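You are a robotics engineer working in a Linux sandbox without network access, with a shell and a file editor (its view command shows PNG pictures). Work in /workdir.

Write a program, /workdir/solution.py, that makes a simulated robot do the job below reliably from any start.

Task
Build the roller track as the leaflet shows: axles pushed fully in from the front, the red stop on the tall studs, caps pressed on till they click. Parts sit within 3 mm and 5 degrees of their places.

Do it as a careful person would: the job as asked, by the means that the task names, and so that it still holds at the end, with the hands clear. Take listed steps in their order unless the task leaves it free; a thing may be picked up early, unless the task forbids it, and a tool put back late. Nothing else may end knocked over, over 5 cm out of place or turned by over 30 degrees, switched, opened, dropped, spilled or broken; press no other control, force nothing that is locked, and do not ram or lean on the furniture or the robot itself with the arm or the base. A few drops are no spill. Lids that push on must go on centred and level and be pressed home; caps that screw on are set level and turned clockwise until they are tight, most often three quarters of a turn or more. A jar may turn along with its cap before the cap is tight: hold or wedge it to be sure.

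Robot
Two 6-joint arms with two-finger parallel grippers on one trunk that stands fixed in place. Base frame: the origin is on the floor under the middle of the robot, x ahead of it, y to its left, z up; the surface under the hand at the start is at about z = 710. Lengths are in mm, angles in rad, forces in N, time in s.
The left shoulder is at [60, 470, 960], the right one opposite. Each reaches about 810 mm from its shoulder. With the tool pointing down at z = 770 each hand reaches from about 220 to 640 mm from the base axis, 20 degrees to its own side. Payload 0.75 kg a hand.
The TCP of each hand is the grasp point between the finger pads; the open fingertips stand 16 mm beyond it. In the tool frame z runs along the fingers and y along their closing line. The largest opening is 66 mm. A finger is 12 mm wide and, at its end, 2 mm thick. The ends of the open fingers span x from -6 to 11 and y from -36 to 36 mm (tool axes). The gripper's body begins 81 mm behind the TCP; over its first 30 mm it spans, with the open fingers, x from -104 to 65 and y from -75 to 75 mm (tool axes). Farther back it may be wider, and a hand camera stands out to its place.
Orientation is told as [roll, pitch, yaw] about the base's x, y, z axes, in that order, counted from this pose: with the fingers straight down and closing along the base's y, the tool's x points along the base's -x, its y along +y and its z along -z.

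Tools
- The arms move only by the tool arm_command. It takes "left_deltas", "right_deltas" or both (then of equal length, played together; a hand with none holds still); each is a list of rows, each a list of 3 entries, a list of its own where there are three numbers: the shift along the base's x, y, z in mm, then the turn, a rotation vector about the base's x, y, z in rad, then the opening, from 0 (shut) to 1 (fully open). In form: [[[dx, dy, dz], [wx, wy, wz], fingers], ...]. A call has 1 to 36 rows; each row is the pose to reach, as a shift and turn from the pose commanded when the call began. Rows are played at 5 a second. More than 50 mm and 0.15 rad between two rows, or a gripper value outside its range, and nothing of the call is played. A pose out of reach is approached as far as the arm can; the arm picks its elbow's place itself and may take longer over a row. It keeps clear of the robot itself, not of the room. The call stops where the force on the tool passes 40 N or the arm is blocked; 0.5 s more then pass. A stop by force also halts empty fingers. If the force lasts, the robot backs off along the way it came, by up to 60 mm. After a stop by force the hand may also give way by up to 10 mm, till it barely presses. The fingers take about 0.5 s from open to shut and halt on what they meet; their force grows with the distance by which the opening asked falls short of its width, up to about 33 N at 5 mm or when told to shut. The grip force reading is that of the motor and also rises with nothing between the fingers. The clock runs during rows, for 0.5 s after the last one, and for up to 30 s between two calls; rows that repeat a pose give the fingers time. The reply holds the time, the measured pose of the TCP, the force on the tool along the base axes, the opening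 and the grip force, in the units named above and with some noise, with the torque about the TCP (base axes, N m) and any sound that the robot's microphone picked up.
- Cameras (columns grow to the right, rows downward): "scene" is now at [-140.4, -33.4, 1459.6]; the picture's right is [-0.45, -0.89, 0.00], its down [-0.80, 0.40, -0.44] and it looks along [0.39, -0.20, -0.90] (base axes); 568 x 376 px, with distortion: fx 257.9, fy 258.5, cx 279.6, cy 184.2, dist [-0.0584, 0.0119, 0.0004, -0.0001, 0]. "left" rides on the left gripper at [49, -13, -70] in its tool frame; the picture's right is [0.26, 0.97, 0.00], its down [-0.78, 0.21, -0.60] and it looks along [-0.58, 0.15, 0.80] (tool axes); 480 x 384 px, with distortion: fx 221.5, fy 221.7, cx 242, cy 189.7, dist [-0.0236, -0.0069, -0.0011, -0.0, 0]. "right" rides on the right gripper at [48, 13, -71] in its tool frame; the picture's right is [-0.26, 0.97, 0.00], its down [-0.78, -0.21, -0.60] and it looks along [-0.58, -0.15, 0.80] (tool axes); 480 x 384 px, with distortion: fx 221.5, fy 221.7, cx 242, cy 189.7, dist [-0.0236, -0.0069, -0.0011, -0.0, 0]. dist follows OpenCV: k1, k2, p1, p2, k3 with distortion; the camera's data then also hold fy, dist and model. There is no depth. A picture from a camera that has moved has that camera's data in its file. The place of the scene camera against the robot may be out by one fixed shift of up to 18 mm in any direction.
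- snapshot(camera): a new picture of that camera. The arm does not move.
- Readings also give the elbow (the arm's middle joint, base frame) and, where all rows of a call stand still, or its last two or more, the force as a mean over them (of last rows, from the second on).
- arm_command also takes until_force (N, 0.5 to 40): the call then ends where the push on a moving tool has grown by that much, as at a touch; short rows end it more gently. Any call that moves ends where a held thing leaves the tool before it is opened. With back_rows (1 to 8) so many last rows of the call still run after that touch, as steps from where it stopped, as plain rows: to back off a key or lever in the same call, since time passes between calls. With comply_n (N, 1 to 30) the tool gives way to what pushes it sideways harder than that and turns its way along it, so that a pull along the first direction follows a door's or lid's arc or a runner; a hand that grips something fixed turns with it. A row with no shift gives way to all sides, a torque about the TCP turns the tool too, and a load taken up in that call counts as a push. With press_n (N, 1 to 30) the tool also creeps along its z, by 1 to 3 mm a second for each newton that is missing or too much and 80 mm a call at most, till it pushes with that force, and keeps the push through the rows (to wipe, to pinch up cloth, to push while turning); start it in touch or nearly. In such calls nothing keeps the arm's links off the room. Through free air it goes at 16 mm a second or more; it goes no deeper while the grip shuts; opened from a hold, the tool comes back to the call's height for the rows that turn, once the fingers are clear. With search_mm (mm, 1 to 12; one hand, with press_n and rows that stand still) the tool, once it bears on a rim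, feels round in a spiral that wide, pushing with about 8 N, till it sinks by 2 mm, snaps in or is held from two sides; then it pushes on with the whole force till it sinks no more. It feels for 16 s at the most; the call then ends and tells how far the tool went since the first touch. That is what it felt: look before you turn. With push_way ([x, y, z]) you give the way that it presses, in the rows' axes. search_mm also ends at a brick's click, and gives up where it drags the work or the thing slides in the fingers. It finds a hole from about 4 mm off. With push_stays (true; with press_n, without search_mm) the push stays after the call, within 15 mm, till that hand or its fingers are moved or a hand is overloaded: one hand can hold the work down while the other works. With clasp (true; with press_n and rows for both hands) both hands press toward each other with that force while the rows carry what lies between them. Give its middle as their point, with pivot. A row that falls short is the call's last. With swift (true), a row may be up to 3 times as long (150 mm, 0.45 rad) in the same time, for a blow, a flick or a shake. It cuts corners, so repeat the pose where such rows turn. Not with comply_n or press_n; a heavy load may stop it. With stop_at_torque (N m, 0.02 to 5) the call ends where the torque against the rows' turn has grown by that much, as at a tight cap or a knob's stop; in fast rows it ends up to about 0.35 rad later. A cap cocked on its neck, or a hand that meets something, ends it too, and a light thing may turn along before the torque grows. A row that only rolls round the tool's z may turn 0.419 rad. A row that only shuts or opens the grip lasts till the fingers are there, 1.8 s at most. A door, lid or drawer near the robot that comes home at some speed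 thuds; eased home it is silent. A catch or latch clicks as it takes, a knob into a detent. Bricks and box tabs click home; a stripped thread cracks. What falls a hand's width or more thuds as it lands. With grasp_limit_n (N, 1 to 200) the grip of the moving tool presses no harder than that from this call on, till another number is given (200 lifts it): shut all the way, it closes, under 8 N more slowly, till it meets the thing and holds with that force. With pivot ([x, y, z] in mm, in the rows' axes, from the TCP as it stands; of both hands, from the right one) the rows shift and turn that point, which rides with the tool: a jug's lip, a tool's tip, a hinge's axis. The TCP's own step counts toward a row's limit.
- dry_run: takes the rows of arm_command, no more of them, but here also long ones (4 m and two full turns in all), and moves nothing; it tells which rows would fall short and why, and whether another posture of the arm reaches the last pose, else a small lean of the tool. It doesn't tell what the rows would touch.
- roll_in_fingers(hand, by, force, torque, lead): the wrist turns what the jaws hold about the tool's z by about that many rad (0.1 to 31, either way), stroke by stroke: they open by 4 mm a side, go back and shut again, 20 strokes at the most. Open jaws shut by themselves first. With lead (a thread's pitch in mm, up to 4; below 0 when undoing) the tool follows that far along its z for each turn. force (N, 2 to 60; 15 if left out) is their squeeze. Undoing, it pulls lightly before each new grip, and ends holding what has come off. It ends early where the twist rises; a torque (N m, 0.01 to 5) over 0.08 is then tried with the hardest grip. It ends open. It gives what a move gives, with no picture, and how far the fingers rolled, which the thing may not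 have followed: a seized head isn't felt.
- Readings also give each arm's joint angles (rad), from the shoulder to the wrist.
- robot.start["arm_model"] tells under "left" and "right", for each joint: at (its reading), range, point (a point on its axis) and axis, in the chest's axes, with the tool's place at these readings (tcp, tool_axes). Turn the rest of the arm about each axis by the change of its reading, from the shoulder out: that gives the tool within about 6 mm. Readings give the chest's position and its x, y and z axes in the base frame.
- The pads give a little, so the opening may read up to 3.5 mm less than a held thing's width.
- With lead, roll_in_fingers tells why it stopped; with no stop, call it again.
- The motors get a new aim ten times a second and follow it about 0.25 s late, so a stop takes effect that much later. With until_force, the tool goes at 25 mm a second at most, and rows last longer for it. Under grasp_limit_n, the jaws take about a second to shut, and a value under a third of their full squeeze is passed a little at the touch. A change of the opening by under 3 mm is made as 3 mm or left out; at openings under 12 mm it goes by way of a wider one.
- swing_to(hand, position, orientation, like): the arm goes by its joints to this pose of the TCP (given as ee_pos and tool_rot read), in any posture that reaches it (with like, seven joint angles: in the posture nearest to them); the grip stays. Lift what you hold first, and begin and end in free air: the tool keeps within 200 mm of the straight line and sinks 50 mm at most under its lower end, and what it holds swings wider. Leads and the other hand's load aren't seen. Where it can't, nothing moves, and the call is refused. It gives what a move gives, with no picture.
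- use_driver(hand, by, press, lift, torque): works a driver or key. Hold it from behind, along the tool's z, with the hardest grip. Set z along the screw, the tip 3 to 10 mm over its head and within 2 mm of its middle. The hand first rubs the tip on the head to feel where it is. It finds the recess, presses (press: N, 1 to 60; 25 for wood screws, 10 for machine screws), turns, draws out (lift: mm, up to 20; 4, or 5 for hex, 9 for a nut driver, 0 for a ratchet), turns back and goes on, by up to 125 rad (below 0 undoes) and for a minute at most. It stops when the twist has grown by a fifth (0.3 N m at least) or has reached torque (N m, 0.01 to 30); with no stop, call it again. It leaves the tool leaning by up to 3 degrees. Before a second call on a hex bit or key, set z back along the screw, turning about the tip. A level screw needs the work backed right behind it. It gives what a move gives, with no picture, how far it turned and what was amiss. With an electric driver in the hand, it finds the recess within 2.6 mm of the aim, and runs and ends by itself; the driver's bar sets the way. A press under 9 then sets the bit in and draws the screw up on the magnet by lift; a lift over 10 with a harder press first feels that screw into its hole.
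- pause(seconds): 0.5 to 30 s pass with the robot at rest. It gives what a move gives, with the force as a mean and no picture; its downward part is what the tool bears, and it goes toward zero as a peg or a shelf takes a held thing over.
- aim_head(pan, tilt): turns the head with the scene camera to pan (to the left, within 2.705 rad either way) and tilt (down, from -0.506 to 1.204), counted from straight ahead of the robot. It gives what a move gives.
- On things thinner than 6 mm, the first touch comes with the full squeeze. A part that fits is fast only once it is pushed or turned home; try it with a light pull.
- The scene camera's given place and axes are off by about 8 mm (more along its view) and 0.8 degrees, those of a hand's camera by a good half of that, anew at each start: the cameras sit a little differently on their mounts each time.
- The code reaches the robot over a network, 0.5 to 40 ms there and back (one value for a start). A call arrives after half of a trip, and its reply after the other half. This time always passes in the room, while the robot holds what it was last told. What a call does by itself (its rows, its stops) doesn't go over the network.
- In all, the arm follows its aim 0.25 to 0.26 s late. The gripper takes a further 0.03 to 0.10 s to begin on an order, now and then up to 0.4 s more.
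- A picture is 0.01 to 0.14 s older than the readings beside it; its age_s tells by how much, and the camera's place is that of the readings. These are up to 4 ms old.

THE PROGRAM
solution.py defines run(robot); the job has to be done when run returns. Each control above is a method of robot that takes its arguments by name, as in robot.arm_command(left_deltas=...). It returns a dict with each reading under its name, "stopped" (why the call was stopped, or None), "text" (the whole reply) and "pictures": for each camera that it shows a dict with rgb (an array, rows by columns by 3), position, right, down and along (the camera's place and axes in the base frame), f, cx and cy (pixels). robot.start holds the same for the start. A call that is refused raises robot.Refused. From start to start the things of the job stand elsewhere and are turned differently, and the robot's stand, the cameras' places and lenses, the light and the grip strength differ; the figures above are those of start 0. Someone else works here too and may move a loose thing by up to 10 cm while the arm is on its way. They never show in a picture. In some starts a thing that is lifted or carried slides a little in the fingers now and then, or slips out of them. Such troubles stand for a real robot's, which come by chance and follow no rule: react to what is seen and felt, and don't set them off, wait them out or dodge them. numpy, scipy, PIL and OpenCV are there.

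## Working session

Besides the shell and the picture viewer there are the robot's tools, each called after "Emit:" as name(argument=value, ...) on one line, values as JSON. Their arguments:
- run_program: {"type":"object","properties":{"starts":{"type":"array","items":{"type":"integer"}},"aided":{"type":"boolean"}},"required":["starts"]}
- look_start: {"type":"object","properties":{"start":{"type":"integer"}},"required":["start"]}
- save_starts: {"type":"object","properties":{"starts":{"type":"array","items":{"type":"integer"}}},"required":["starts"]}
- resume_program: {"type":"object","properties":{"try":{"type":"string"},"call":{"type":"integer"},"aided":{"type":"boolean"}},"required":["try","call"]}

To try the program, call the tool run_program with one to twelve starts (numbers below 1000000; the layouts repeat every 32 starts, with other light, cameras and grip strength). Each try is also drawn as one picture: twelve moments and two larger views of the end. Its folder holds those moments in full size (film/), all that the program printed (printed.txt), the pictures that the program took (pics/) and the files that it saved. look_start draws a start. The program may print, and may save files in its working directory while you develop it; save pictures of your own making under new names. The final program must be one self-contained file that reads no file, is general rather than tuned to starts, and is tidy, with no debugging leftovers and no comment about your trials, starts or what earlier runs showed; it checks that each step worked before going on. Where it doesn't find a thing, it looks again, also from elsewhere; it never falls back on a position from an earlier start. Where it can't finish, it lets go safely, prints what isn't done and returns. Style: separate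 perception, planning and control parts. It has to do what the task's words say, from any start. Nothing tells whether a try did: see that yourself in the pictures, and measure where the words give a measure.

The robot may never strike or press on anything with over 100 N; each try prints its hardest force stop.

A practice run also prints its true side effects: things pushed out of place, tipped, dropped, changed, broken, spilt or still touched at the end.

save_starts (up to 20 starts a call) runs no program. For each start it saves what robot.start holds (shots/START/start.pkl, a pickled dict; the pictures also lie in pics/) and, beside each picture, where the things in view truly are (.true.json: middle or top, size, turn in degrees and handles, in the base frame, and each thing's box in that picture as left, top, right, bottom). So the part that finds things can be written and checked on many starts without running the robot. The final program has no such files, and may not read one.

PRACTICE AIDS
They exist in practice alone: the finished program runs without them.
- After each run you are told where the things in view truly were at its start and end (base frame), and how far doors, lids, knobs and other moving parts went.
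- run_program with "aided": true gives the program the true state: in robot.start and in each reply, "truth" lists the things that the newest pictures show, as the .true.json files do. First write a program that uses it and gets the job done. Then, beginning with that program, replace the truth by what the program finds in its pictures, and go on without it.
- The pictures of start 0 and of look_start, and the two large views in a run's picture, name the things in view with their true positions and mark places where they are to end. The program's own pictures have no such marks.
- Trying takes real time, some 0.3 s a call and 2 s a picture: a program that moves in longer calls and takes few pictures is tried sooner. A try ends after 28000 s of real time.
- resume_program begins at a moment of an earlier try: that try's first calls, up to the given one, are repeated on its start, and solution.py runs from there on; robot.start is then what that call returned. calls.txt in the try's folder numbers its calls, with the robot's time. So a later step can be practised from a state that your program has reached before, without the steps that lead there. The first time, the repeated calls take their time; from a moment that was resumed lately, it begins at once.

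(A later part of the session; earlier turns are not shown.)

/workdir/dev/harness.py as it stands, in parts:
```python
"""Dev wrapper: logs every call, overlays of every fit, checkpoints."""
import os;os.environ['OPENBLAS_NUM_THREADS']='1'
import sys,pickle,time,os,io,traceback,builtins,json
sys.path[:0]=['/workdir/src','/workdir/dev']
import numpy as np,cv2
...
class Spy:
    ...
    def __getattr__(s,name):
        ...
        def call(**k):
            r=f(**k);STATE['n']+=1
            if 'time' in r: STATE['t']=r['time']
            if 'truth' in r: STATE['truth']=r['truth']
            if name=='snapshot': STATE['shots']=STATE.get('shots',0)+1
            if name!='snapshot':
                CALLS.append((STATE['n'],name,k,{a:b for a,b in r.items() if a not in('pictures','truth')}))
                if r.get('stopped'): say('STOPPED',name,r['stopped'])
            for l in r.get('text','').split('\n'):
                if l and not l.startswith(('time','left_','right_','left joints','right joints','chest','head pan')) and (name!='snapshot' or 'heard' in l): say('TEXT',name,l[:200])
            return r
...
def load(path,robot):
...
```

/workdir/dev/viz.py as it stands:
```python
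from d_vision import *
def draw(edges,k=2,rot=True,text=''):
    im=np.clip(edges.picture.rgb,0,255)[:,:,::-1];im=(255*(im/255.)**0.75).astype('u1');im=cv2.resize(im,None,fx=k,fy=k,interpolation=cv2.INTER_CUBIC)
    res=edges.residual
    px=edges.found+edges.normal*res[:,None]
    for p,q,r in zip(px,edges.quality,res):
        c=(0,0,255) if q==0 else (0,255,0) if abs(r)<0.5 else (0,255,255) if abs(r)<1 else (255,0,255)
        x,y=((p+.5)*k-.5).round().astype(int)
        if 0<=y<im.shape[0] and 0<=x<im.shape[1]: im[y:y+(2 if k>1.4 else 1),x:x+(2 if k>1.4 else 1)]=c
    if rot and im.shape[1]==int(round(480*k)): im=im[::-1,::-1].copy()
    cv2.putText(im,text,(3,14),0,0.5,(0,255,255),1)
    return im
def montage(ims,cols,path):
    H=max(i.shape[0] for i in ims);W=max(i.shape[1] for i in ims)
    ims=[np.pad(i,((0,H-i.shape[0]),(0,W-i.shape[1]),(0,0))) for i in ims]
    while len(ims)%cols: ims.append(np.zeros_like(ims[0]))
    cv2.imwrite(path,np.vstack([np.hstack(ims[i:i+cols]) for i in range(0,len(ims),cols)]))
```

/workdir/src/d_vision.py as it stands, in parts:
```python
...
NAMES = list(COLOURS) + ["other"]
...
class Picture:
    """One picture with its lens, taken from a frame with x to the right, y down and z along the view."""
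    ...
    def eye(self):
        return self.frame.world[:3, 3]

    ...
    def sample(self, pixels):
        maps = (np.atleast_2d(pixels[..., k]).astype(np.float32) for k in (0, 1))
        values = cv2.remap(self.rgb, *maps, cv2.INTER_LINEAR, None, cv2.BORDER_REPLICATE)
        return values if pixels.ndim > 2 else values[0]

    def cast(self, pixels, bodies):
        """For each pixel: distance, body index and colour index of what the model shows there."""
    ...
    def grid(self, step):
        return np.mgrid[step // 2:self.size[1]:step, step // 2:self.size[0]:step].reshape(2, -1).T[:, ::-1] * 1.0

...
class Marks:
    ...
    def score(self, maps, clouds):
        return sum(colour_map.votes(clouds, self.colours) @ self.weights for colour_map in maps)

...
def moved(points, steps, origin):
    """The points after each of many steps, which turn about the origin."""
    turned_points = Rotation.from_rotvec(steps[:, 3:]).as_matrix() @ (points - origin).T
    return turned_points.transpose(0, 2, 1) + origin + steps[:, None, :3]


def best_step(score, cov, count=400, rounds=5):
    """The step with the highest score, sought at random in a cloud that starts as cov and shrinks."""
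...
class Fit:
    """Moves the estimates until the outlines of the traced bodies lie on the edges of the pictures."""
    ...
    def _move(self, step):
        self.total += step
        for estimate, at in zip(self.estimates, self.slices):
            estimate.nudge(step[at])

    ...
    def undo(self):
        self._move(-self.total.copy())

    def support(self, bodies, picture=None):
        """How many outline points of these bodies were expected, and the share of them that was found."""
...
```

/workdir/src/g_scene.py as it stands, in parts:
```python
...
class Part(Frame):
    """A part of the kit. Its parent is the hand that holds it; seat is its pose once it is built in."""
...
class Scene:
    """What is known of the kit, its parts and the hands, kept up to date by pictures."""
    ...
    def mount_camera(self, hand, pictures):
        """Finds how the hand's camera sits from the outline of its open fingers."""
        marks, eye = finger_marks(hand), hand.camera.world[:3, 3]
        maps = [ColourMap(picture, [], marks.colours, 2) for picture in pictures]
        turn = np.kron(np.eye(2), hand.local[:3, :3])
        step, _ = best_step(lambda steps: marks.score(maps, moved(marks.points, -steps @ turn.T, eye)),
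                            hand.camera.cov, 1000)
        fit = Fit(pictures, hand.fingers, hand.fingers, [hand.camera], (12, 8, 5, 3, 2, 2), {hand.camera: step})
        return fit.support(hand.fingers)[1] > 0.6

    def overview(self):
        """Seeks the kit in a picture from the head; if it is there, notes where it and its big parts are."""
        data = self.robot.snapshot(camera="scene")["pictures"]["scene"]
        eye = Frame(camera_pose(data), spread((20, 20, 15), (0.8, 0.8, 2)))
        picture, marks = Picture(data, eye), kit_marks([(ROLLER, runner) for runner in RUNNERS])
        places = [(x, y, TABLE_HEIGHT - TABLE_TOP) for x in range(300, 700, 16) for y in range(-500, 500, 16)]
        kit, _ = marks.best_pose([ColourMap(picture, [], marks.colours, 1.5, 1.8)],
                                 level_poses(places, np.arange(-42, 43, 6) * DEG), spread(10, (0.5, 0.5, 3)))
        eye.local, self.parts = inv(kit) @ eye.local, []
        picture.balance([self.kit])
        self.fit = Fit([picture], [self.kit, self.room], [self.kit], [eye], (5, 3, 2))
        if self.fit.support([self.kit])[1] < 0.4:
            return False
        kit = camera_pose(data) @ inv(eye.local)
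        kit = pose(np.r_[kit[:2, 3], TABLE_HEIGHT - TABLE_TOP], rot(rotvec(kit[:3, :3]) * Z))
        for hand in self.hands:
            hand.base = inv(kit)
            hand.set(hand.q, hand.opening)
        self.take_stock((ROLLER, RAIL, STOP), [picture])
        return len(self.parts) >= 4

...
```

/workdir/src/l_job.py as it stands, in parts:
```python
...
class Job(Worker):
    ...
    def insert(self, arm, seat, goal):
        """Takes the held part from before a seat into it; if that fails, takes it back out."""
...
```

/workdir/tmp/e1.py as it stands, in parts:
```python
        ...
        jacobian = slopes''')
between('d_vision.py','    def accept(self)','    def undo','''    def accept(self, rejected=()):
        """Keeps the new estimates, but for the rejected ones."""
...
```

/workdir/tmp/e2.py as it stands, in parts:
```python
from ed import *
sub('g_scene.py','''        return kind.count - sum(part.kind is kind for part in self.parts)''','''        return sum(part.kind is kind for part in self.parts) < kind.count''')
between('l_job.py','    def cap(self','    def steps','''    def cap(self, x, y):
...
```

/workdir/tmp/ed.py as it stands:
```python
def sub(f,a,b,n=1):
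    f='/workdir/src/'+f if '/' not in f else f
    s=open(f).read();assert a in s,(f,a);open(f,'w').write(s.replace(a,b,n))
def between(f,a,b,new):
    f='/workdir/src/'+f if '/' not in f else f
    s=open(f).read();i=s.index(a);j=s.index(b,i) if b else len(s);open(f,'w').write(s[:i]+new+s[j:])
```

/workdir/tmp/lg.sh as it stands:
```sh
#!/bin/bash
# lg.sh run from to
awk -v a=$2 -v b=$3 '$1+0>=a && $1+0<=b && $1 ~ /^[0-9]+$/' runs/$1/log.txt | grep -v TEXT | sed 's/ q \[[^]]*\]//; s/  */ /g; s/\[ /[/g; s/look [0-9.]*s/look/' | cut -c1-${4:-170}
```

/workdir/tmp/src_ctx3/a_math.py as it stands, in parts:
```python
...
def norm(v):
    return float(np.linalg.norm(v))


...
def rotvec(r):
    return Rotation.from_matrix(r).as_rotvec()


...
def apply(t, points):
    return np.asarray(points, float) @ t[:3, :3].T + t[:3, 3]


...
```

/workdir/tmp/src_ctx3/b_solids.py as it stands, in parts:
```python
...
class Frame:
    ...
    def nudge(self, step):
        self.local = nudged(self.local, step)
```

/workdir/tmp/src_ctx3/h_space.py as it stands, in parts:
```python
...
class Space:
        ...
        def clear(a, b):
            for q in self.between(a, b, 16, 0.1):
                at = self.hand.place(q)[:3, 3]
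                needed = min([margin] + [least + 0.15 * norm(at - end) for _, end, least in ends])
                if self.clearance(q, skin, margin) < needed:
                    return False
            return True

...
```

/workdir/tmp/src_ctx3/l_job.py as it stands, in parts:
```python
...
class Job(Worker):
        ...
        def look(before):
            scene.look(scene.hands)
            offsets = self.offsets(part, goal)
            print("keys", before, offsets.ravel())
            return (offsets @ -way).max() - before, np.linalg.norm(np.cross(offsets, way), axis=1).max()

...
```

View /workdir/tmp/m.png

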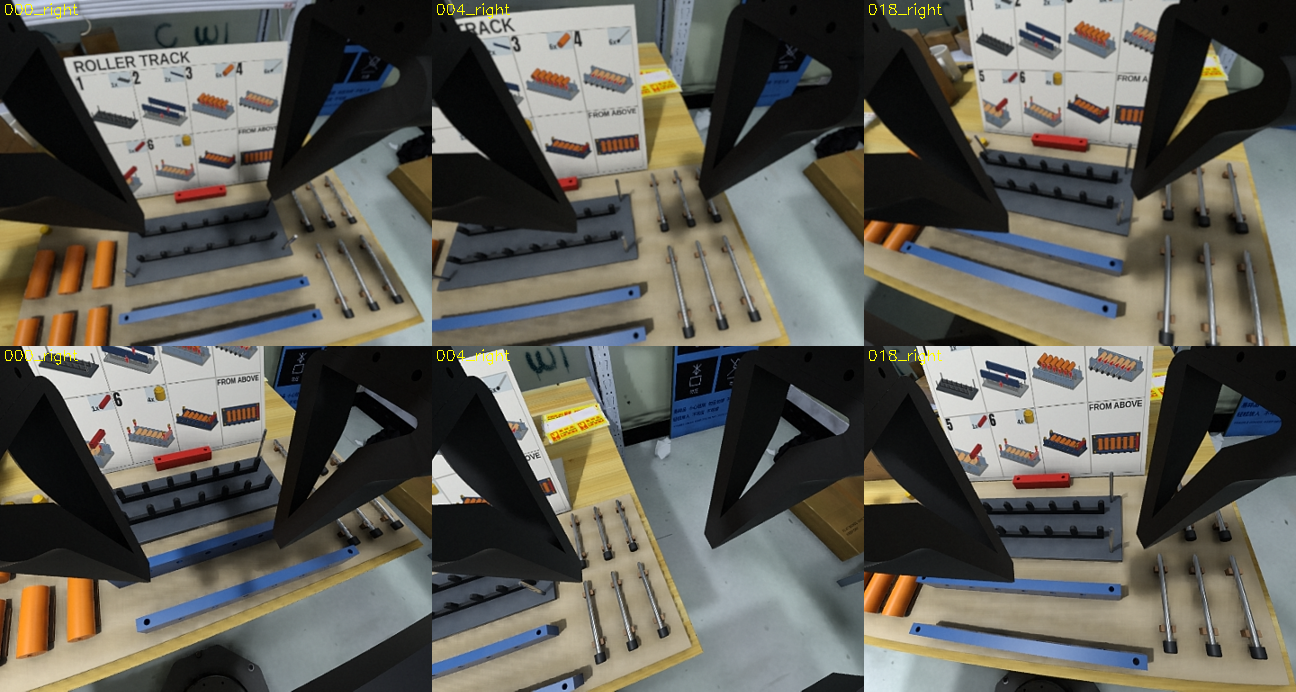

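```bash
cd /workdir; cat runs/020_start2/pics/004_right.json | head -c 600; echo; cat > dev/offline.py <<'EOF'
import os;os.environ['OFFLINE']='1';os.environ['OPENBLAS_NUM_THREADS']='1'
import sys,pickle,json,glob,time
sys.path[:0]=['/workdir/src','/workdir/dev']
import numpy as np,cv2
from l_job import *
import viz
np.set_printoptions(precision=1,suppress=True,linewidth=220)
KIND={k.name:k for k in KINDS}
def files(run):
    return [f for f in sorted(glob.glob('/workdir/runs/%s/pics/*.png'%run),key=lambda f:(int(os.path.basename(f).split('_')[0]),f)) if not os.path.basename(f).startswith('000')]
def data(f):
    d=json.load(open(f[:-4]+'.json'));d['rgb']=cv2.imread(f)[:,:,::-1];return d
class Fake:
    def __init__(s,run):
        s.run=run;s.start=pickle.load(open('/workdir/runs/%s/start.pkl'%run,'rb'));s.files=files(run);s.at=0
    def snapshot(s,camera):
        f=s.files[s.at];s.at+=1;assert camera in f,(camera,f);return {'pictures':{camera:data(f)}}
def looks(run):
    f=open('/workdir/runs/%s/looks.pkl'%run,'rb');out=[]
    while True:
        try: out.append(pickle.load(f))
        except Exception: return out
_c={}
def state(run,L):
    if run not in _c: _c.clear();r=Fake(run);_c[run]=r,Scene(r)
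    r,s=_c[run];r.at=L['shot']
    for h,(e,c,q,o,b,cam,g) in zip(s.hands,L['hands']):
        h.errors,h.cov,h.base,h.gain=e.copy(),c.copy(),b,g;h.camera.local=cam;h.set(q,o)
    s.parts=[]
    for name,local,cov,par,seat in L['parts']:
        p=Part(KIND[name],local,cov);p.seat=seat;p.parent=par and s.hands[SIDES.index(par)];s.parts.append(p)
    return s,[s.hands[SIDES.index(x)] for x in L['sides']]
def replay(run,L):
    s,hands=state(run,L);s.look(hands,L['windows'],L['sliding']);return s
def at(run,n): return next(L for L in looks(run) if L['n']>=n)
def shots(scene,k=1.5,text=''): return [viz.draw(e,k,text=text) for e in scene.fit.edges]
EOF
cat > tmp/t1.py <<'EOF'
import sys;sys.path.insert(0,'/workdir/dev')
from offline import *
ims=[]
for run in ('020_start2','020_start6','020_start14'):
    r=Fake(run);s=Scene(r);h=s.hands[1]
    fs=[f for f in r.files if 'right' in f][:2]
    pics=[Picture(h.lens,h.camera)]+[Picture(data(f),h.camera) for f in fs]
    for p in pics:
        g=p.grid(4);c=p.cast(g,h.fingers)[2];v=p.sample(g)[c==NAMES.index('finger')]
        print(run,np.percentile(v,[25,50,75],axis=0).ravel())
    import g_scene
    F=[];old=g_scene.Fit
    class Q(old):
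        def __init__(s,*a,**k): old.__init__(s,*a,**k);F.append(s)
    g_scene.Fit=Q;print(s.mount_camera(h,pics),h.camera.local[:3,3],F[-1].support(h.fingers));g_scene.Fit=old
    ims+=[viz.draw(e,0.95) for e in F[-1].edges]
viz.montage(ims,3,'tmp/m.png')
EOF
python3 tmp/t1.py
```

```text
{"position": [284.5, -404.9, 1075.4], "right": [0.2533, 0.9673, -0.0137], "down": [0.792, -0.1992, 0.5771], "along": [0.5555, -0.1571, -0.8166], "f": 221.5, "cx": 242.0, "cy": 189.7, "fy": 221.7, "dist": [-0.0236, -0.0069, -0.0011, -0.0, 0], "model": "radial", "age_s": 0.023}
020_start2 [ 9. 10.  9. 15. 15. 14. 22. 23. 22.]
020_start2 [11. 11. 11. 14. 14. 14. 20. 20. 19.]
020_start2 [11. 11. 10. 15. 15. 13. 24. 24. 23.]
False [ 41.   18.4 -52.3] (396, np.float64(0.5580808080808081))
020_start6 [ 9. 10. 10. 16. 16. 15. 23. 23. 22.]
020_start6 [12. 13. 13. 17. 19. 19. 27. 28. 29.]
020_start6 [15. 15. 14. 19. 19. 17. 25. 26. 26.]
False [ 46.1  14.1 -71.3] (393, np.float64(0.5725190839694656))
020_start14 [ 6.  7.  7. 11. 12. 11. 18. 21. 21.]
020_start14 [ 6.  8.  8. 11. 12. 12. 16. 18. 18.]
020_start14 [10. 11. 11. 14. 15. 14. 23. 48. 39.]
True [ 35.5  20.8 -64. ] (324, np.float64(0.7932098765432098))
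```

View /workdir/tmp/m.png

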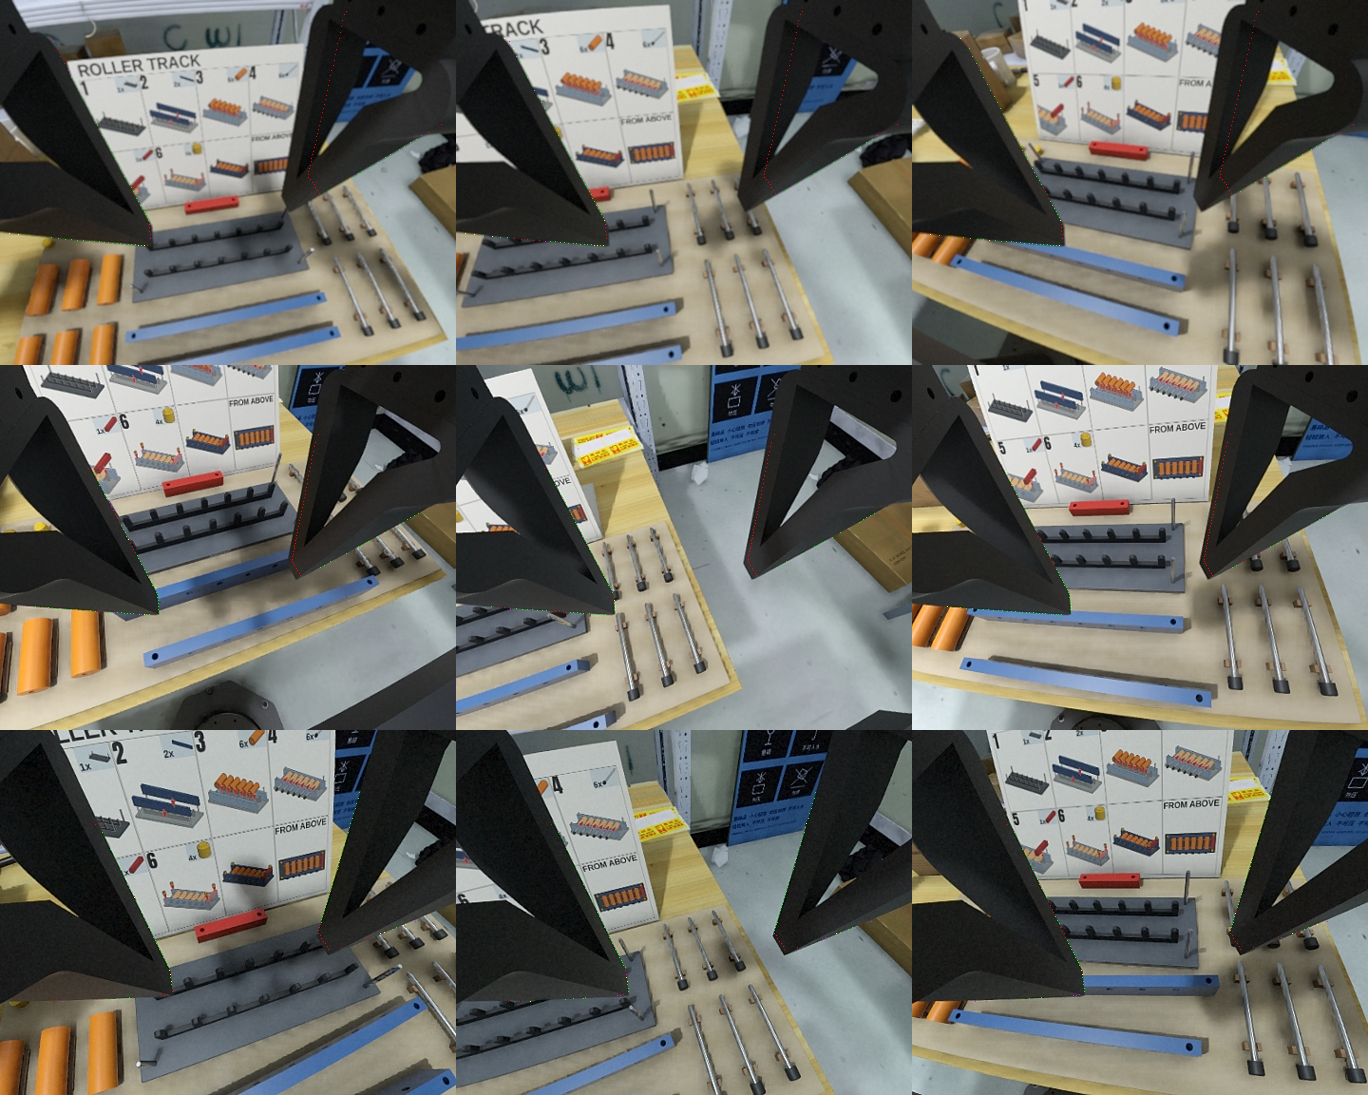

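```bash
cd /workdir; cat > tmp/t2.py <<'EOF'
import sys;sys.path.insert(0,'/workdir/dev')
from offline import *
import g_scene,d_vision
def evo(score,cov,count=400,rounds=5):
    random,elite=np.random.default_rng(0),np.zeros((1,len(cov)))
    for _ in range(rounds):
        steps=np.vstack([elite,elite[random.integers(len(elite),size=count)]+random.multivariate_normal(0*elite[0],cov,count,method='eigh')])
        scores=score(steps)
        elite=steps[np.argsort(-scores)[:count//20]]
        cov=0.3*np.cov(elite.T)+0.1*cov
    return elite[0],scores.max()
F=[];old=g_scene.Fit
class Q(old):
    def __init__(s,*a,**k): old.__init__(s,*a,**k);F.append(s)
g_scene.Fit=Q
class R: pass
for name,f in (('cem',d_vision.best_step),('evo',evo),('evo3',lambda s,c,n=400,r=5:evo(s,c*1.5,n*2,r+1))):
    g_scene.best_step=f;out=[];t=time.time();pos=[]
    for p in sorted(glob.glob('shots/*/start.pkl'))+sorted(glob.glob('runs/020*/start.pkl')):
        r=R();r.start=pickle.load(open(p,'rb'));s=Scene(r)
        for h in s.hands:
            c0=h.camera.local.copy();s.mount_camera(h,[Picture(h.lens,h.camera)]);out.append(F[-1].support(h.fingers)[1]);pos.append((h.camera.local-c0)[:3,3]@c0[:3,:3])
    print(name,np.sort(out)[:16].round(2).tolist(),np.mean(out).round(3),'%.0fs'%(time.time()-t),np.std(pos,0),np.mean(pos,0),np.abs(pos).max(0))
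EOF
python3 tmp/t2.py
```

```text
cem [0.39, 0.41, 0.44, 0.45, 0.45, 0.46, 0.49, 0.54, 0.55, 0.58, 0.58, 0.58, 0.66, 0.66, 0.77, 0.79] 0.847 26s [3.5 3.6 5.9] [ 0.7 -0.6  1.3] [10.7 12.  21.2]
evo [0.26, 0.32, 0.34, 0.38, 0.41, 0.42, 0.42, 0.47, 0.53, 0.58, 0.59, 0.59, 0.62, 0.77, 0.79, 0.8] 0.841 29s [3.5 5.3 7. ] [ 0.9 -1.1  2.2] [10.5 23.9 25.1]
evo3 [0.37, 0.38, 0.39, 0.39, 0.41, 0.42, 0.43, 0.44, 0.44, 0.47, 0.5, 0.58, 0.59, 0.62, 0.62, 0.62] 0.814 52s [3.5 5.3 6.7] [ 0.9 -1.2  2.6] [10.6 24.  25.2]
```

```bash
cd /workdir; export PYTHONPATH=$PYTHONPATH:tmp; python3 - <<'EOF'
from ed import *
between('g_scene.py','        turn = np.kron(np.eye(2), hand.local[:3, :3])\n        step, _ = best_step(lambda steps: marks.score(maps, moved(marks.points, -steps @ turn.T, eye)),','    def overview','''        turn, along, fits = np.kron(np.eye(2), hand.local[:3, :3]), np.r_[hand.camera.local[:3, 2], 0, 0, 0], []
        across = hand.camera.cov - 0.95 * hand.camera.cov[0, 0] * np.outer(along, along)
        for depth in np.outer(np.linspace(-12, 12, 7), along):
            step, _ = best_step(lambda steps: marks.score(maps, moved(marks.points, -(steps + depth) @ turn.T, eye)), across)
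            fits.append(Fit(pictures, hand.fingers, hand.fingers, [hand.camera], (8, 5, 3, 2, 2), {hand.camera: step + depth}))
            fits[-1].undo()
        best = max(fits, key=lambda fit: fit.support(hand.fingers)[1])
        self.fit = best  # dev
        if best.support(hand.fingers)[1] < 0.65:
            return False
        hand.camera.nudge(best.total)
        return True

''')
sub('d_vision.py','''        self._move(-self.total.copy())''','''        for estimate, at in zip(self.estimates, self.slices):
            estimate.nudge(-self.total[at])''')
EOF
cat > tmp/t2.py <<'EOF'
import sys;sys.path.insert(0,'/workdir/dev')
from offline import *
class R: pass
out=[];t=time.time();pos=[];ims=[]
for p in sorted(glob.glob('shots/*/start.pkl'))+sorted(glob.glob('runs/020*/start.pkl')):
    r=R();r.start=pickle.load(open(p,'rb'));s=Scene(r)
    for h in s.hands:
        c0=h.camera.local.copy();s.mount_camera(h,[Picture(h.lens,h.camera)]);out.append(s.fit.support(h.fingers)[1]);pos.append((h.camera.local-c0)[:3,3]@c0[:3,:3]);ims.append(viz.draw(s.fit.edges[0],0.9,text=p+' %.2f'%out[-1]))
print(np.sort(out)[:16].round(2).tolist(),np.mean(out).round(3),'%.0fs'%(time.time()-t),np.std(pos,0),np.mean(pos,0),np.abs(pos).max(0))
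viz.montage([ims[k] for k in np.argsort(out)[:6]],3,'tmp/m.png')
EOF
python3 tmp/t2.py
```

```text
[0.45, 0.46, 0.52, 0.59, 0.6, 0.72, 0.77, 0.79, 0.81, 0.81, 0.82, 0.82, 0.83, 0.83, 0.83, 0.83] 0.885 57s [3.4 2.8 4.7] [ 0.7 -0.   0.4] [10.6  7.5 16.3]
```

View /workdir/tmp/m.png

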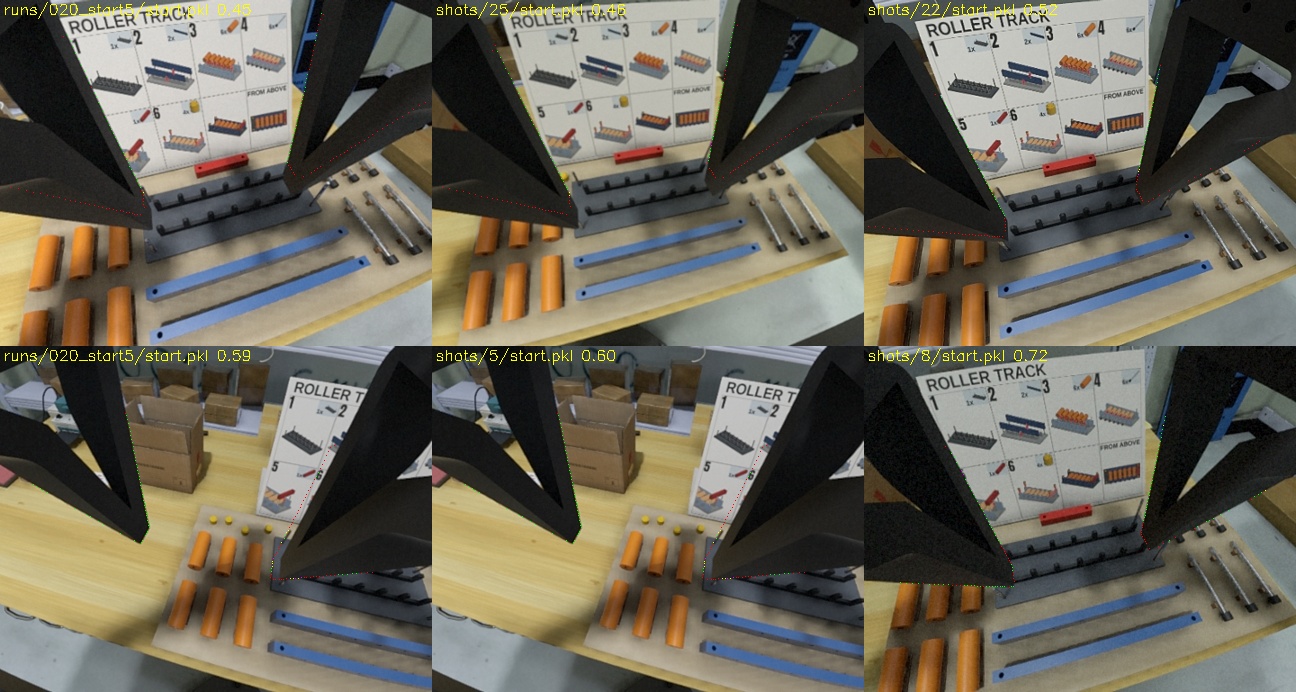

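```bash
cd /workdir; grep -n "step\|TROUBLE\|STOPPED\|heard" runs/020_start14/log.txt | cut -c1-150 | head -24; bash tmp/lg.sh 020_start14 23 48 150 | grep -v "seek"; cat runs/020_start14/printed.txt | tail -c 1200
```

```text
1:   0    0.0 === step 0 survey []
61:  22   40.7 === step 1 rail [48]
77:  34   55.1 STOPPED arm_command stopped in row 8 (right hand): the held thing left the tool; the commanded pose is now the measured one
79:  34   55.1 TROUBLE 0 the rail slipped out of the fingers
89:  40   65.2 TROUBLE 1 the rail is no longer where it was
135:  70  114.5 STOPPED arm_command stopped in row 12 (right hand): the held thing left the tool; the commanded pose is now the measured one
137:  70  114.5 TROUBLE 2 the rail slipped out of the fingers
163:  84  136.4 TROUBLE 3 the rail is no longer where it was
169:  86  141.0 TROUBLE 4 no rail can be brought to its place
171:  86  141.0 TROUBLE 5 no rail can be brought to its place
173:  86  141.0 TROUBLE 6 no rail can be brought to its place
175:  86  141.0 TROUBLE 7 no rail can be brought to its place
181:    def run(robot): main(robot, lambda r: steps(r, Job))
183:  File "/workdir/dev/harness.py", line 118, in steps
184:    say('=== step',k,name,np.array(a));w.persist(getattr(w,name),*a)
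 23 45.9 move r 21 miss [0.2 -0.2 -0.3 -0.2 0. 0.1] F [0.0, -0.2, 2.8] w 66.1
 24 45.9 look kit 1219/0.85 r [-0.5 0.6 -0.1 -0. -0. 0.1]
 24 45.9 target rail 207/0.95 [0.1 0.1 0.1]
 25 47.3 move r 2 miss [0.7 0.2 -0.6 -0.1 0.2 -0.1] F [-0.2, 0.5, 2.2] w 66.1
 26 47.3 look kit 1083/0.77 r [-0.6 -0.4 -0.3 -0.1 0.2 0. ]
 26 47.3 target rail 226/0.90 [0.1 -0.1 0.1]
 27 48.6 move r 3 miss [1.5 0.7 1.2 -0.1 0. -0. ] F [1.4, 1.4, 1.9] w 30.0
 28 48.6 look kit 639/0.66 r [0.5 0. 0.4 0.2 0.1 0. ]
 28 48.6 close 235/0.68 [2.1 1.2 1.5]
 29 49.7 move r 2 miss [0.5 0.3 0.4 0.3 -0.3 -0.1] F [0.8, 1.1, 2.8] w 30.0
 30 49.7 look kit 583/0.61 r [0.2 -0.2 -0.3 -0.1 -0.1 0. ]
 30 49.7 close 240/0.63 [0.7 0.1 0.1]
 32 51.9 move r 3 miss [-1.6 -0.6 -1.9 -0.2 0.3 0.1] F [-0.8, -1.1, -5.5] w 13.7
 33 51.9 look kit 226/0.70 r [-0.4 0.5 -0.5 0. 0. 0.1] rail [0. 0.4 -0.1 0. -0.7 0.2] 52/0.73
 34 55.1 STOPPED arm_command stopped in row 8 (right hand): the held thing left the tool; the commanded pose is now the measured one
 34 55.1 TROUBLE 0 the rail slipped out of the fingers
 36 60.0 move r 14 miss [2.4 1.9 8.5 -0.6 -1.1 0.1] F [4.9, 3.9, -0.6] w 66.1
 38 60.8 look kit 966/0.93 r [0.8 -0.4 0.6 0. -0.1 0.1]
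 38 60.8 rail [-91.7 -5.5 20.9] 102 0.87
 38 60.8 direct 2.195912592798278 right
 39 65.2 move r 14 miss [0.2 -0. 0.1 0. -0.4 0.2] F [0.3, 0.5, 1.7] w 66.1
 40 65.2 look kit 1229/0.73 r [-0.3 0.5 0.2 0.1 0. -0.2]
 40 65.2 target rail 203/0.40 [-4.1 0. -0. ]
 40 65.2 relocate rail 203 0.4 -> 204 0.4 score 0.42 [0. 0. -0.] [-0. 0. -0.]
 40 65.2 TROUBLE 1 the rail is no longer where it was
 41 69.3 move r 14 miss [0.1 0. -0.8 -0.1 0. -0.1] F [3.7, 3.2, -1.7] w 66.1
 42 69.3 look kit 1123/0.93 r [-0.3 -0.2 -0.1 0.1 0. 0.1]
 42 69.3 rail [-117.3 -5.4 20.9] 179 0.41
 43 73.1 move r 10 miss [0.2 -0.6 -0. 0.1 0.1 -0.1] F [3.7, 2.8, -0.1] w 66.1
 44 73.1 look kit 1273/0.89 r [0.4 0.3 0. -0.1 -0. 0. ]
 44 73.1 rail [-117.7 -19.6 20.8] 218 0.44
 45 76.4 move r 9 miss [-0.1 -1.4 0.5 -0.2 -0.1 -0.1] F [-2.6, -5.5, -0.5] w 66.1
 46 76.4 look kit 1068/0.88 r [-0.1 -0.3 -0.3 0. 0.1 -0. ]
 46 76.4 rail [-106.2 -33.6 21.2] 252 0.11
 47 80.8 move r 14 miss [-0.4 2. 0.5 0.1 -0.1 0.1] F [6.3, 1.4, -0.5] w 66.1
 48 80.8 look kit 861/0.92 r [0.6 -0.4 -0.9 0.1 -0.1 -0. ]
Traceback (most recent call last):
  File "/workdir/dev/harness.py", line 94, in main
    try: f(Spy(robot))
         ~^^^^^^^^^^^^
  File "solution.py", line 4, in <lambda>
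    def run(robot): main(robot, lambda r: steps(r, Job))
                                          ~~~~~^^^^^^^^
  File "/workdir/dev/harness.py", line 118, in steps
    say('=== step',k,name,np.array(a));w.persist(getattr(w,name),*a)
                                       ~~~~~~~~~^^^^^^^^^^^^^^^^^^^^
  File "/workdir/src/l_job.py", line 242, in persist
    raise Trouble(reason)
g_scene.Trouble: no rail can be brought to its place
```

```bash
cd /workdir; grep -h "STOPPED\|heard" runs/020_start*/log.txt | grep -v snap | cut -c1-150; ls runs/020_start14/film | head -20; bash tmp/lg.sh 020_start14 62 70 150; python3 - <<'EOF'
import pickle,numpy as np
C,M=pickle.load(open('/workdir/runs/020_start14/calls.pkl','rb'))
for n,name,k,r in C:
    if n in (31,32,34,67,68,70): print(n,name,len(k.get('right_deltas',[])),r['time'],r['right_grip_width'],r['right_finger_force'],r['right_ee_pos'],r['right_contact_force'],r['right_moment'])
EOF
```

```text
 790  839.4 STOPPED arm_command stopped in row 5 (right hand): the held thing left the tool; the commanded pose is now the measured one
 525  550.7 STOPPED arm_command stopped in row 5 (right hand): the held thing left the tool; the commanded pose is now the measured one
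 707  781.3 STOPPED arm_command stopped in row 20 (right hand): the force on the tool passed its limit at 40 N (the readings are from after the stop);
  34   55.1 STOPPED arm_command stopped in row 8 (right hand): the held thing left the tool; the commanded pose is now the measured one
  70  114.5 STOPPED arm_command stopped in row 12 (right hand): the held thing left the tool; the commanded pose is now the measured one
  65   78.4 STOPPED arm_command stopped in row 11 (right hand): the held thing left the tool; the commanded pose is now the measured one
00_0s.png
01_12s.png
02_23s.png
03_30s.png
04_46s.png
05_60s.png
06_73s.png
07_88s.png
08_105s.png
09_111s.png
10_127s.png
11_141s.png
 62 106.0 look kit 584/0.82 r [0.7 0.5 1.3 0. -0.1 0.1]
 62 106.0 target rail 113/0.99 [0.2 -0.1 0. ]
 63 107.3 move r 3 miss [-0.2 0.2 1.5 -0. 0.1 -0.1] F [1.0, 1.0, 2.5] w 30.0
 64 107.3 look kit 327/0.77 r [0.1 0.1 -0.5 -0.1 -0.1 -0.2]
 64 107.3 close 182/0.80 [-0.2 0.2 0.8]
 65 108.3 move r 2 miss [0.5 -0.1 0.9 -0. -0. -0.2] F [1.4, 0.3, 2.2] w 30.0
 66 108.3 look kit 300/0.74 r [-0.4 -0. -0.4 -0. 0.1 0.1]
 66 108.3 close 184/0.74 [0. 0.1 0.5]
 68 110.6 move r 3 miss [-0.8 -0.8 -1. -0.1 0.2 0.3] F [-1.0, 0.2, -5.7] w 13.7
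 69 110.6 look kit 113/0.72 r [-0.3 -0. 0.1 0. 0. 0. ] rail [0.4 0.4 -0.6 0.8 -0.3 0.7] 57/0.98
 70 114.5 STOPPED arm_command stopped in row 12 (right hand): the held thing left the tool; the commanded pose is now the measured one
 70 114.5 TROUBLE 2 the rail slipped out of the fingers
31 arm_command 1 50.8 14.1 22.5 [318.7, -226.3, 753.8] [-0.6, -1.7, 7.7] [0.07, 0.05, 0.1]
32 arm_command 3 51.9 13.7 22.0 [317.4, -226.7, 776.9] [-0.8, -1.1, -5.5] [0.08, -0.12, -0.01]
34 arm_command 14 55.1 0.0 17.3 [408.2, -212.9, 884.0] [-1.3, -2.1, 0.1] [0.1, -0.14, 0.02]
67 arm_command 1 109.4 14.4 21.8 [260.9, -203.0, 754.3] [3.1, 0.0, 5.8] [-0.04, -0.05, 0.07]
68 arm_command 3 110.6 13.7 22.3 [260.2, -204.3, 778.3] [-1.0, 0.2, -5.7] [0.13, -0.1, -0.01]
70 arm_command 15 114.5 0.0 17.1 [448.7, -198.8, 879.3] [-3.3, -2.3, -1.1] [0.06, -0.15, 0.03]
```

View /workdir/runs/020_start14/film.png

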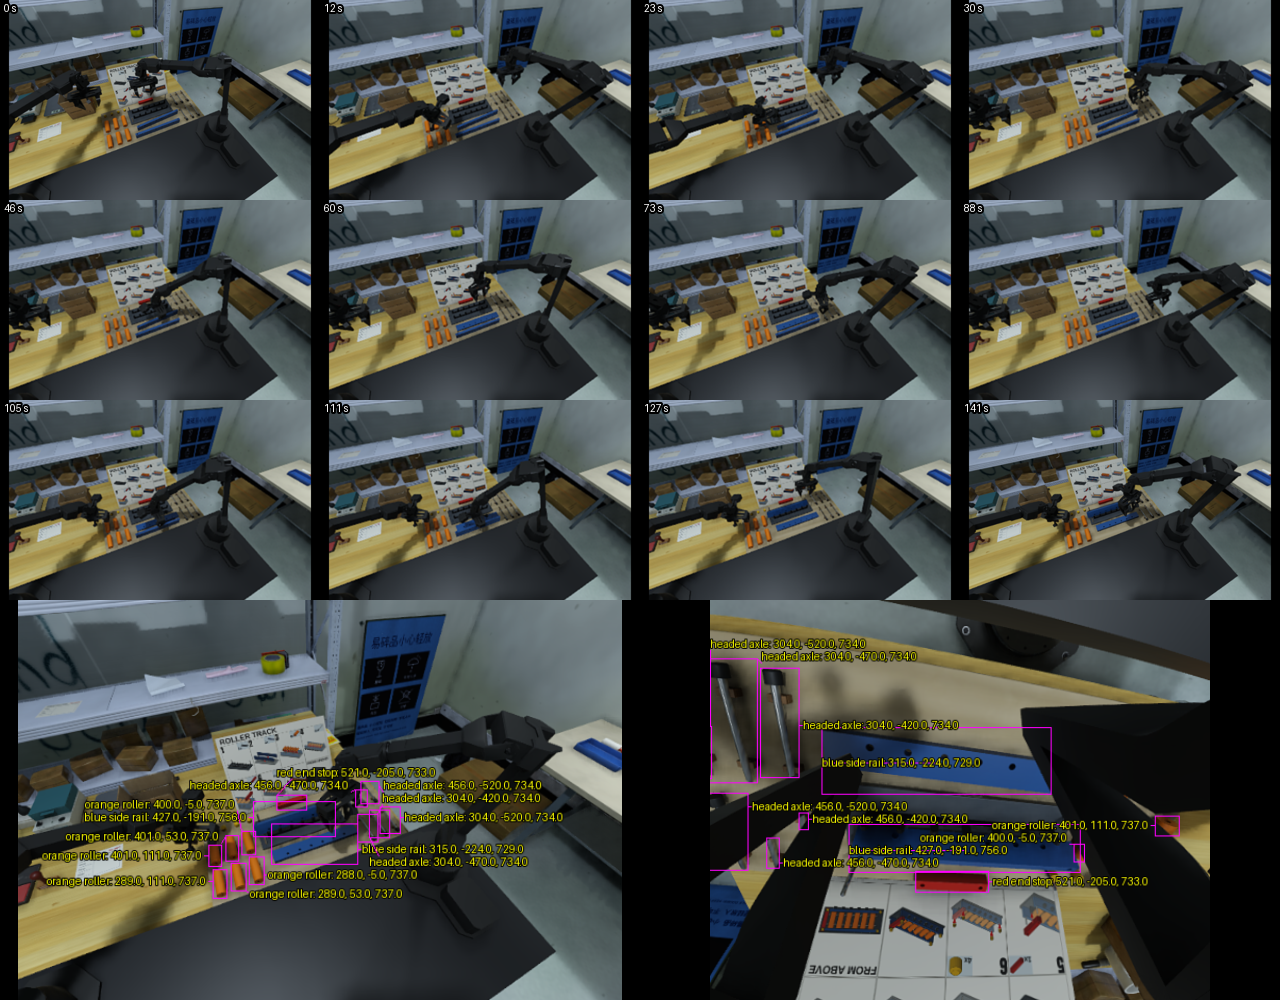

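```bash
cd /workdir; cat > tmp/t3.py <<'EOF'
import sys;sys.path.insert(0,'/workdir/dev')
from offline import *
for run in sys.argv[1:]:
    Ls=looks(run);C,M=pickle.load(open('runs/%s/calls.pkl'%run,'rb'));R={n:r for n,_,_,r in C}
    cur=[];out=[]
    for L in Ls+[None]:
        held=[p for p in L['parts'] if p[3]] if L else []
        if held: cur.append((L['n'],held[0]))
        elif cur:
            name,side=cur[0][1][0],cur[0][1][3];k=KIND[name];n0=cur[0][0]
            ns=[n for n in R if n0-2<=n<=cur[-1][0]]
            w=[R[n][side+'_grip_width'] for n in ns];f=R[ns[0]][side+'_finger_force']
            t0=cur[0][1][1];g=min(k.grips,key=lambda g:norm(apply(t0,g)))
            d=[np.r_[(apply(c[1][1],g)-apply(t0,g))[[0,2]],rotvec(c[1][1][:3,:3]@t0[:3,:3].T)[1]/DEG] for c in cur]
            out.append('%s%s %d w%.1f/%.1f/%.1f Fz%.0f d1%s dN%s'%(name[:3],side[0],n0,w[0],w[1],w[-1],R[ns[1]][side+'_contact_force'][2],d[min(1,len(d)-1)].round().astype(int),d[-1].round().astype(int)));cur=[]
    print(run,'f',f,' | '.join(out).replace('  ',' ').replace('[ ','['))
EOF
python3 tmp/t3.py 020_start{1,3,4,5,7,10,11,14,19,21}
```

```text
020_start1 f 30.3 rair 33 w13.9/13.9/13.9 Fz-6 d1[0 0 0] dN[-1 0 0] | rair 76 w13.9/13.9/13.9 Fz-7 d1[-1 1 0] dN[1 0 4] | rolr 133 w27.3/27.3/27.3 Fz-4 d1[-2 -5 0] dN[-2 -5 -1] | roll 168 w29.0/29.0/28.8 Fz-4 d1[-1 0 -1] dN[-1 0 0] | rolr 200 w28.1/28.1/28.1 Fz-4 d1[1 -1 0] dN[1 -1 1] | roll 238 w29.0/28.8/28.8 Fz-4 d1[-1 0 0] dN[-1 0 0] | roll 278 w28.8/28.8/28.8 Fz-4 d1[0 0 0] dN[0 -1 1] | roll 313 w28.8/28.8/28.8 Fz-4 d1[0 -1 0] dN[0 -1 1] | roll 349 w28.8/28.8/28.8 Fz-4 d1[0 -1 0] dN[0 -1 1] | axlr 390 w14.5/14.5/14.5 Fz-4 d1[0 0 1] dN[0 0 1] | axlr 456 w14.5/14.5/14.3 Fz-5 d1[1 0 2] dN[1 -1 0] | axlr 514 w14.5/14.5/14.5 Fz-6 d1[0 -1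 0] dN[-1 0 1] | axlr 575 w14.5/14.5/14.5 Fz-5 d1[0 0 1] dN[0 0 1] | axlr 642 w14.5/14.5/14.5 Fz-5 d1[0 -1 -1] dN[0 -1 0] | axlr 667 w14.5/14.5/14.5 Fz-5 d1[1 -2 -2] dN[0 -1 0] | axlr 692 w14.5/14.5/14.5 Fz-3 d1[0 -1 -1] dN[0 -1 0] | axlr 718 w14.5/14.5/14.5 Fz-4 d1[0 0 3] dN[1 0 1] | axlr 789 w14.5/14.5/14.5 Fz-19 d1[0 0 0] dN[0 0 0] | axlr 823 w14.5/14.5/14.5 Fz-5 d1[1 -2 -1] dN[0 -2 0] | axlr 868 w14.3/14.3/14.3 Fz-4 d1[0 -1 0] dN[1 -1 -7] | axlr 917 w14.3/14.3/14.3 Fz-4 d1[0 -1 0] dN[0 -1 -11]
020_start3 f 33.5 rair 33 w13.8/13.8/13.7 Fz-6 d1[0 0 0] dN[-1 0 1] | rair 76 w13.7/13.7/13.7 Fz-6 d1[0 0 0] dN[1 0 -6] | rolr 131 w28.9/28.9/28.9 Fz-3 d1[1 -1 0] dN[0 -1 0] | rolr 166 w28.1/28.1/25.5 Fz-4 d1[1 -5 -3] dN[1 -5 -3]
020_start4 f 31.9 rair 43 w13.7/13.7/13.7 Fz-6 d1[1 1 -1] dN[1 0 -1] | rair 83 w13.7/13.7/13.7 Fz-6 d1[1 1 0] dN[0 0 0] | rolr 129 w28.6/28.6/28.6 Fz-3 d1[0 0 0] dN[0 -1 0] | rolr 166 w28.8/28.8/28.8 Fz-3 d1[-1 0 0] dN[-1 0 0] | rolr 201 w28.8/28.8/28.8 Fz-3 d1[0 -1 0] dN[-1 -1 1] | rolr 238 w25.8/25.8/25.8 Fz-3 d1[1 -7 -4] dN[1 -7 -4] | rolr 278 w28.0/28.0/26.3 Fz-3 d1[1 -7 -3] dN[-2 -9 -26] | rolr 340 w28.3/28.3/28.3 Fz-4 d1[-5 -3 -1] dN[-4 -4 0] | axlr 375 w14.6/14.6/14.6 Fz-5 d1[-1 0 0] dN[-1 0 0] | axlr 439 w14.3/14.3/14.3 Fz-3 d1[0 0 0] dN[-1 0 1] | axlr 497 w14.3/14.3/14.3 Fz-4 d1[0 0 0] dN[0 0 0] | axlr 554 w14.3/14.3/14.3 Fz-5 d1[-1 1 0] dN[-1 1 0] | axlr 619 w14.3/14.3/14.3 Fz-4 d1[0 0 0] dN[0 0 1] | axlr 678 w14.3/14.3/14.3 Fz-4 d1[0 0 0] dN[0 -1 0] | stor 734 w19.0/19.0/19.0 Fz-4 d1[0 0 0] dN[0 0 0] | capr 767 w17.1/17.1/17.1 Fz-4 d1[1 0 -1] dN[2 -1 0] | capr 810 w16.8/16.8/16.8 Fz-3 d1[0 1 0] dN[0 0 -3] | capr 854 w16.8/16.8/16.8 Fz-5 d1[0 -1 -1] dN[0 -1 1] | capl 895 w16.5/16.5/16.5 Fz-4 d1[0 -1 -1] dN[0 -1 1]
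020_start5 f 32.7 rair 33 w13.7/13.7/13.7 Fz-6 d1[0 0 0] dN[-1 0 0] | rair 79 w13.7/13.7/13.7 Fz-6 d1[1 1 0] dN[0 1 0] | rolr 122 w31.3/28.5/28.5 Fz-3 d1[0 0 0] dN[0 0 -1] | roll 157 w28.8/28.8/28.8 Fz-5 d1[-1 0 -1] dN[-1 0 0] | rolr 190 w28.2/28.2/28.2 Fz-4 d1[0 1 1] dN[1 0 1] | roll 222 w28.8/28.8/28.6 Fz-4 d1[-1 0 0] dN[-1 0 0] | rolr 261 w28.2/28.2/28.2 Fz-3 d1[0 0 0] dN[0 0 1] | roll 293 w28.6/28.6/28.6 Fz-3 d1[0 1 0] dN[0 0 1] | roll 338 w28.8/28.8/28.8 Fz-5 d1[-1 0 0] dN[-1 0 0] | roll 373 w28.1/28.1/28.1 Fz-4 d1[-1 -5 -2] dN[-5 -4 0] | axlr 417 w14.5/14.4/14.4 Fz-3 d1[-1 0 -1] dN[-1 0 -3] | axlr 475 w14.5/14.4/14.4 Fz-5 d1[0 0 0] dN[0 0 0] | axlr 534 w14.4/14.4/14.4 Fz-4 d1[-1 0 0] dN[-1 -1 0] | axlr 596 w14.4/14.4/14.2 Fz-4 d1[0 1 1] dN[-2 0 2] | axlr 679 w14.5/14.5/14.2 Fz-4 d1[0 1 0] dN[0 1 0] | axlr 737 w14.4/14.4/14.5 Fz-4 d1[0 -1 -2] dN[-1 -1 -1]
020_start7 f 33.2 rair 41 w13.7/13.7/13.7 Fz-6 d1[0 0 0] dN[0 0 1] | rair 99 w13.7/13.7/13.7 Fz-5 d1[0 0 0] dN[0 0 0] | rolr 142 w28.8/28.8/28.8 Fz-4 d1[0 -1 0] dN[0 -1 0] | rolr 177 w25.6/25.5/25.5 Fz-4 d1[0 0 0] dN[0 0 0]
020_start10 f 33.2 rair 33 w13.7/13.7/13.7 Fz-8 d1[0 0 0] dN[1 0 0] | rair 82 w13.7/13.7/13.7 Fz-6 d1[0 0 0] dN[0 0 -2] | roll 130 w28.9/28.9/28.9 Fz-4 d1[0 -1 0] dN[0 0 1] | rolr 185 w28.1/28.1/28.1 Fz-5 d1[0 0 0] dN[0 0 0] | roll 223 w28.9/28.9/28.9 Fz-3 d1[0 0 0] dN[0 0 0] | rolr 260 w28.5/28.5/28.5 Fz-4 d1[1 0 0] dN[1 0 0] | roll 295 w28.9/28.9/28.9 Fz-4 d1[-1 1 0] dN[-1 0 1] | roll 335 w28.9/28.9/28.9 Fz-5 d1[0 1 0] dN[1 0 0] | roll 373 w28.9/28.9/28.9 Fz-4 d1[0 0 0] dN[0 0 0] | roll 410 w28.9/28.9/28.9 Fz-4 d1[-1 -1 0] dN[0 -1 -1] | axlr 455 w14.4/14.4/14.4 Fz-4 d1[0 0 -1] dN[0 0 0] | axlr 519 w14.2/14.2/14.2 Fz-4 d1[-1 0 -1] dN[-1 0 -1] | axlr 584 w14.4/14.4/14.4 Fz-5 d1[-1 0 -1] dN[-1 0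 -1] | axlr 643 w14.4/14.4/14.4 Fz-4 d1[0 0 0] dN[0 0 -1] | axlr 701 w14.4/14.4/14.4 Fz-6 d1[1 -2 -5] dN[-1 0 0] | axlr 733 w14.4/14.4/14.4 Fz-5 d1[0 -1 0] dN[0 0 1] | axlr 802 w14.4/14.4/14.4 Fz-5 d1[-1 1 -1] dN[0 0 -1]
020_start11 f 25.9 rair 33 w13.9/13.9/13.9 Fz-7 d1[-1 0 0] dN[-1 0 -1] | rair 76 w13.9/13.9/13.9 Fz-6 d1[0 0 0] dN[0 -1 2] | rolr 118 w26.4/26.4/26.0 Fz-4 d1[-3 -9 0] dN[-3 -10  0] | roll 154 w28.8/28.8/28.8 Fz-4 d1[-2 0 0] dN[-2 0 0] | rolr 195 w28.5/28.5/28.5 Fz-4 d1[-1 1 1] dN[1 0 1] | roll 230 w28.8/28.8/28.8 Fz-4 d1[0 0 0] dN[0 0 0] | rolr 266 w28.5/28.5/28.5 Fz-5 d1[-1 0 0] dN[-1 -1 0] | roll 301 w28.8/28.8/28.8 Fz-4 d1[0 0 0] dN[0 0 1] | roll 349 w29.1/29.1/28.8 Fz-4 d1[-1 -1 0] dN[-1 -1 0] | roll 384 w28.2/28.2/28.2 Fz-4 d1[-2 -4 -1] dN[-2 -5 0] | axlr 421 w14.6/14.6/14.6 Fz-4 d1[0 0 2] dN[0 0 4] | axlr 478 w14.6/14.6/14.6 Fz-6 d1[0 1 1] dN[0 0 -1] | axlr 524 w14.6/14.6/14.6 Fz-17 d1[0 0 0] dN[0 0 0] | axlr 557 w14.6/14.6/14.6 Fz-5 d1[0 1 0] dN[1  0 -15] | axlr 610 w14.6/14.6/14.6 Fz-5 d1[-1 1 1] dN[1  0 -14] | axlr 666 w14.3/14.3/14.6 Fz-5 d1[-1 0 1] dN[3 -5 -29]
020_start14 f 21.8 rair 33 w14.1/13.7/13.7 Fz-6 d1[0 0 0] dN[0 0 0] | rair 69 w14.4/13.7/13.7 Fz-6 d1[0 0 0] dN[0 0 0]
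020_start19 f 27.1 rair 33 w13.7/13.7/13.7 Fz-6 d1[0 0 0] dN[-1 0 -3] | rair 82 w13.7/13.7/13.7 Fz-6 d1[0 -1 0] dN[0 -1 -1] | rolr 122 w28.3/28.0/28.0 Fz-4 d1[-3 -2 -1] dN[-3 -3 -1] | roll 157 w28.8/28.8/28.8 Fz-4 d1[0 0 0] dN[0 0 0] | rolr 181 w31.1/28.3/28.3 Fz-4 d1[0 0 0] dN[0 0 -1] | roll 216 w28.8/28.8/28.8 Fz-4 d1[-2 1 -1] dN[-2 0 0] | rolr 243 w31.1/28.0/28.0 Fz-4 d1[0 -2 0] dN[1 -2 -1] | roll 279 w29.1/28.8/28.8 Fz-4 d1[-1 -1 0] dN[-1 -1 0] | rolr 306 w28.3/28.0/28.0 Fz-4 d1[0 0 0] dN[0 0 0]
020_start21 f 32.8 rair 33 w13.7/13.3/13.3 Fz-6 d1[-7 18 0] dN[-15 19  3]
```

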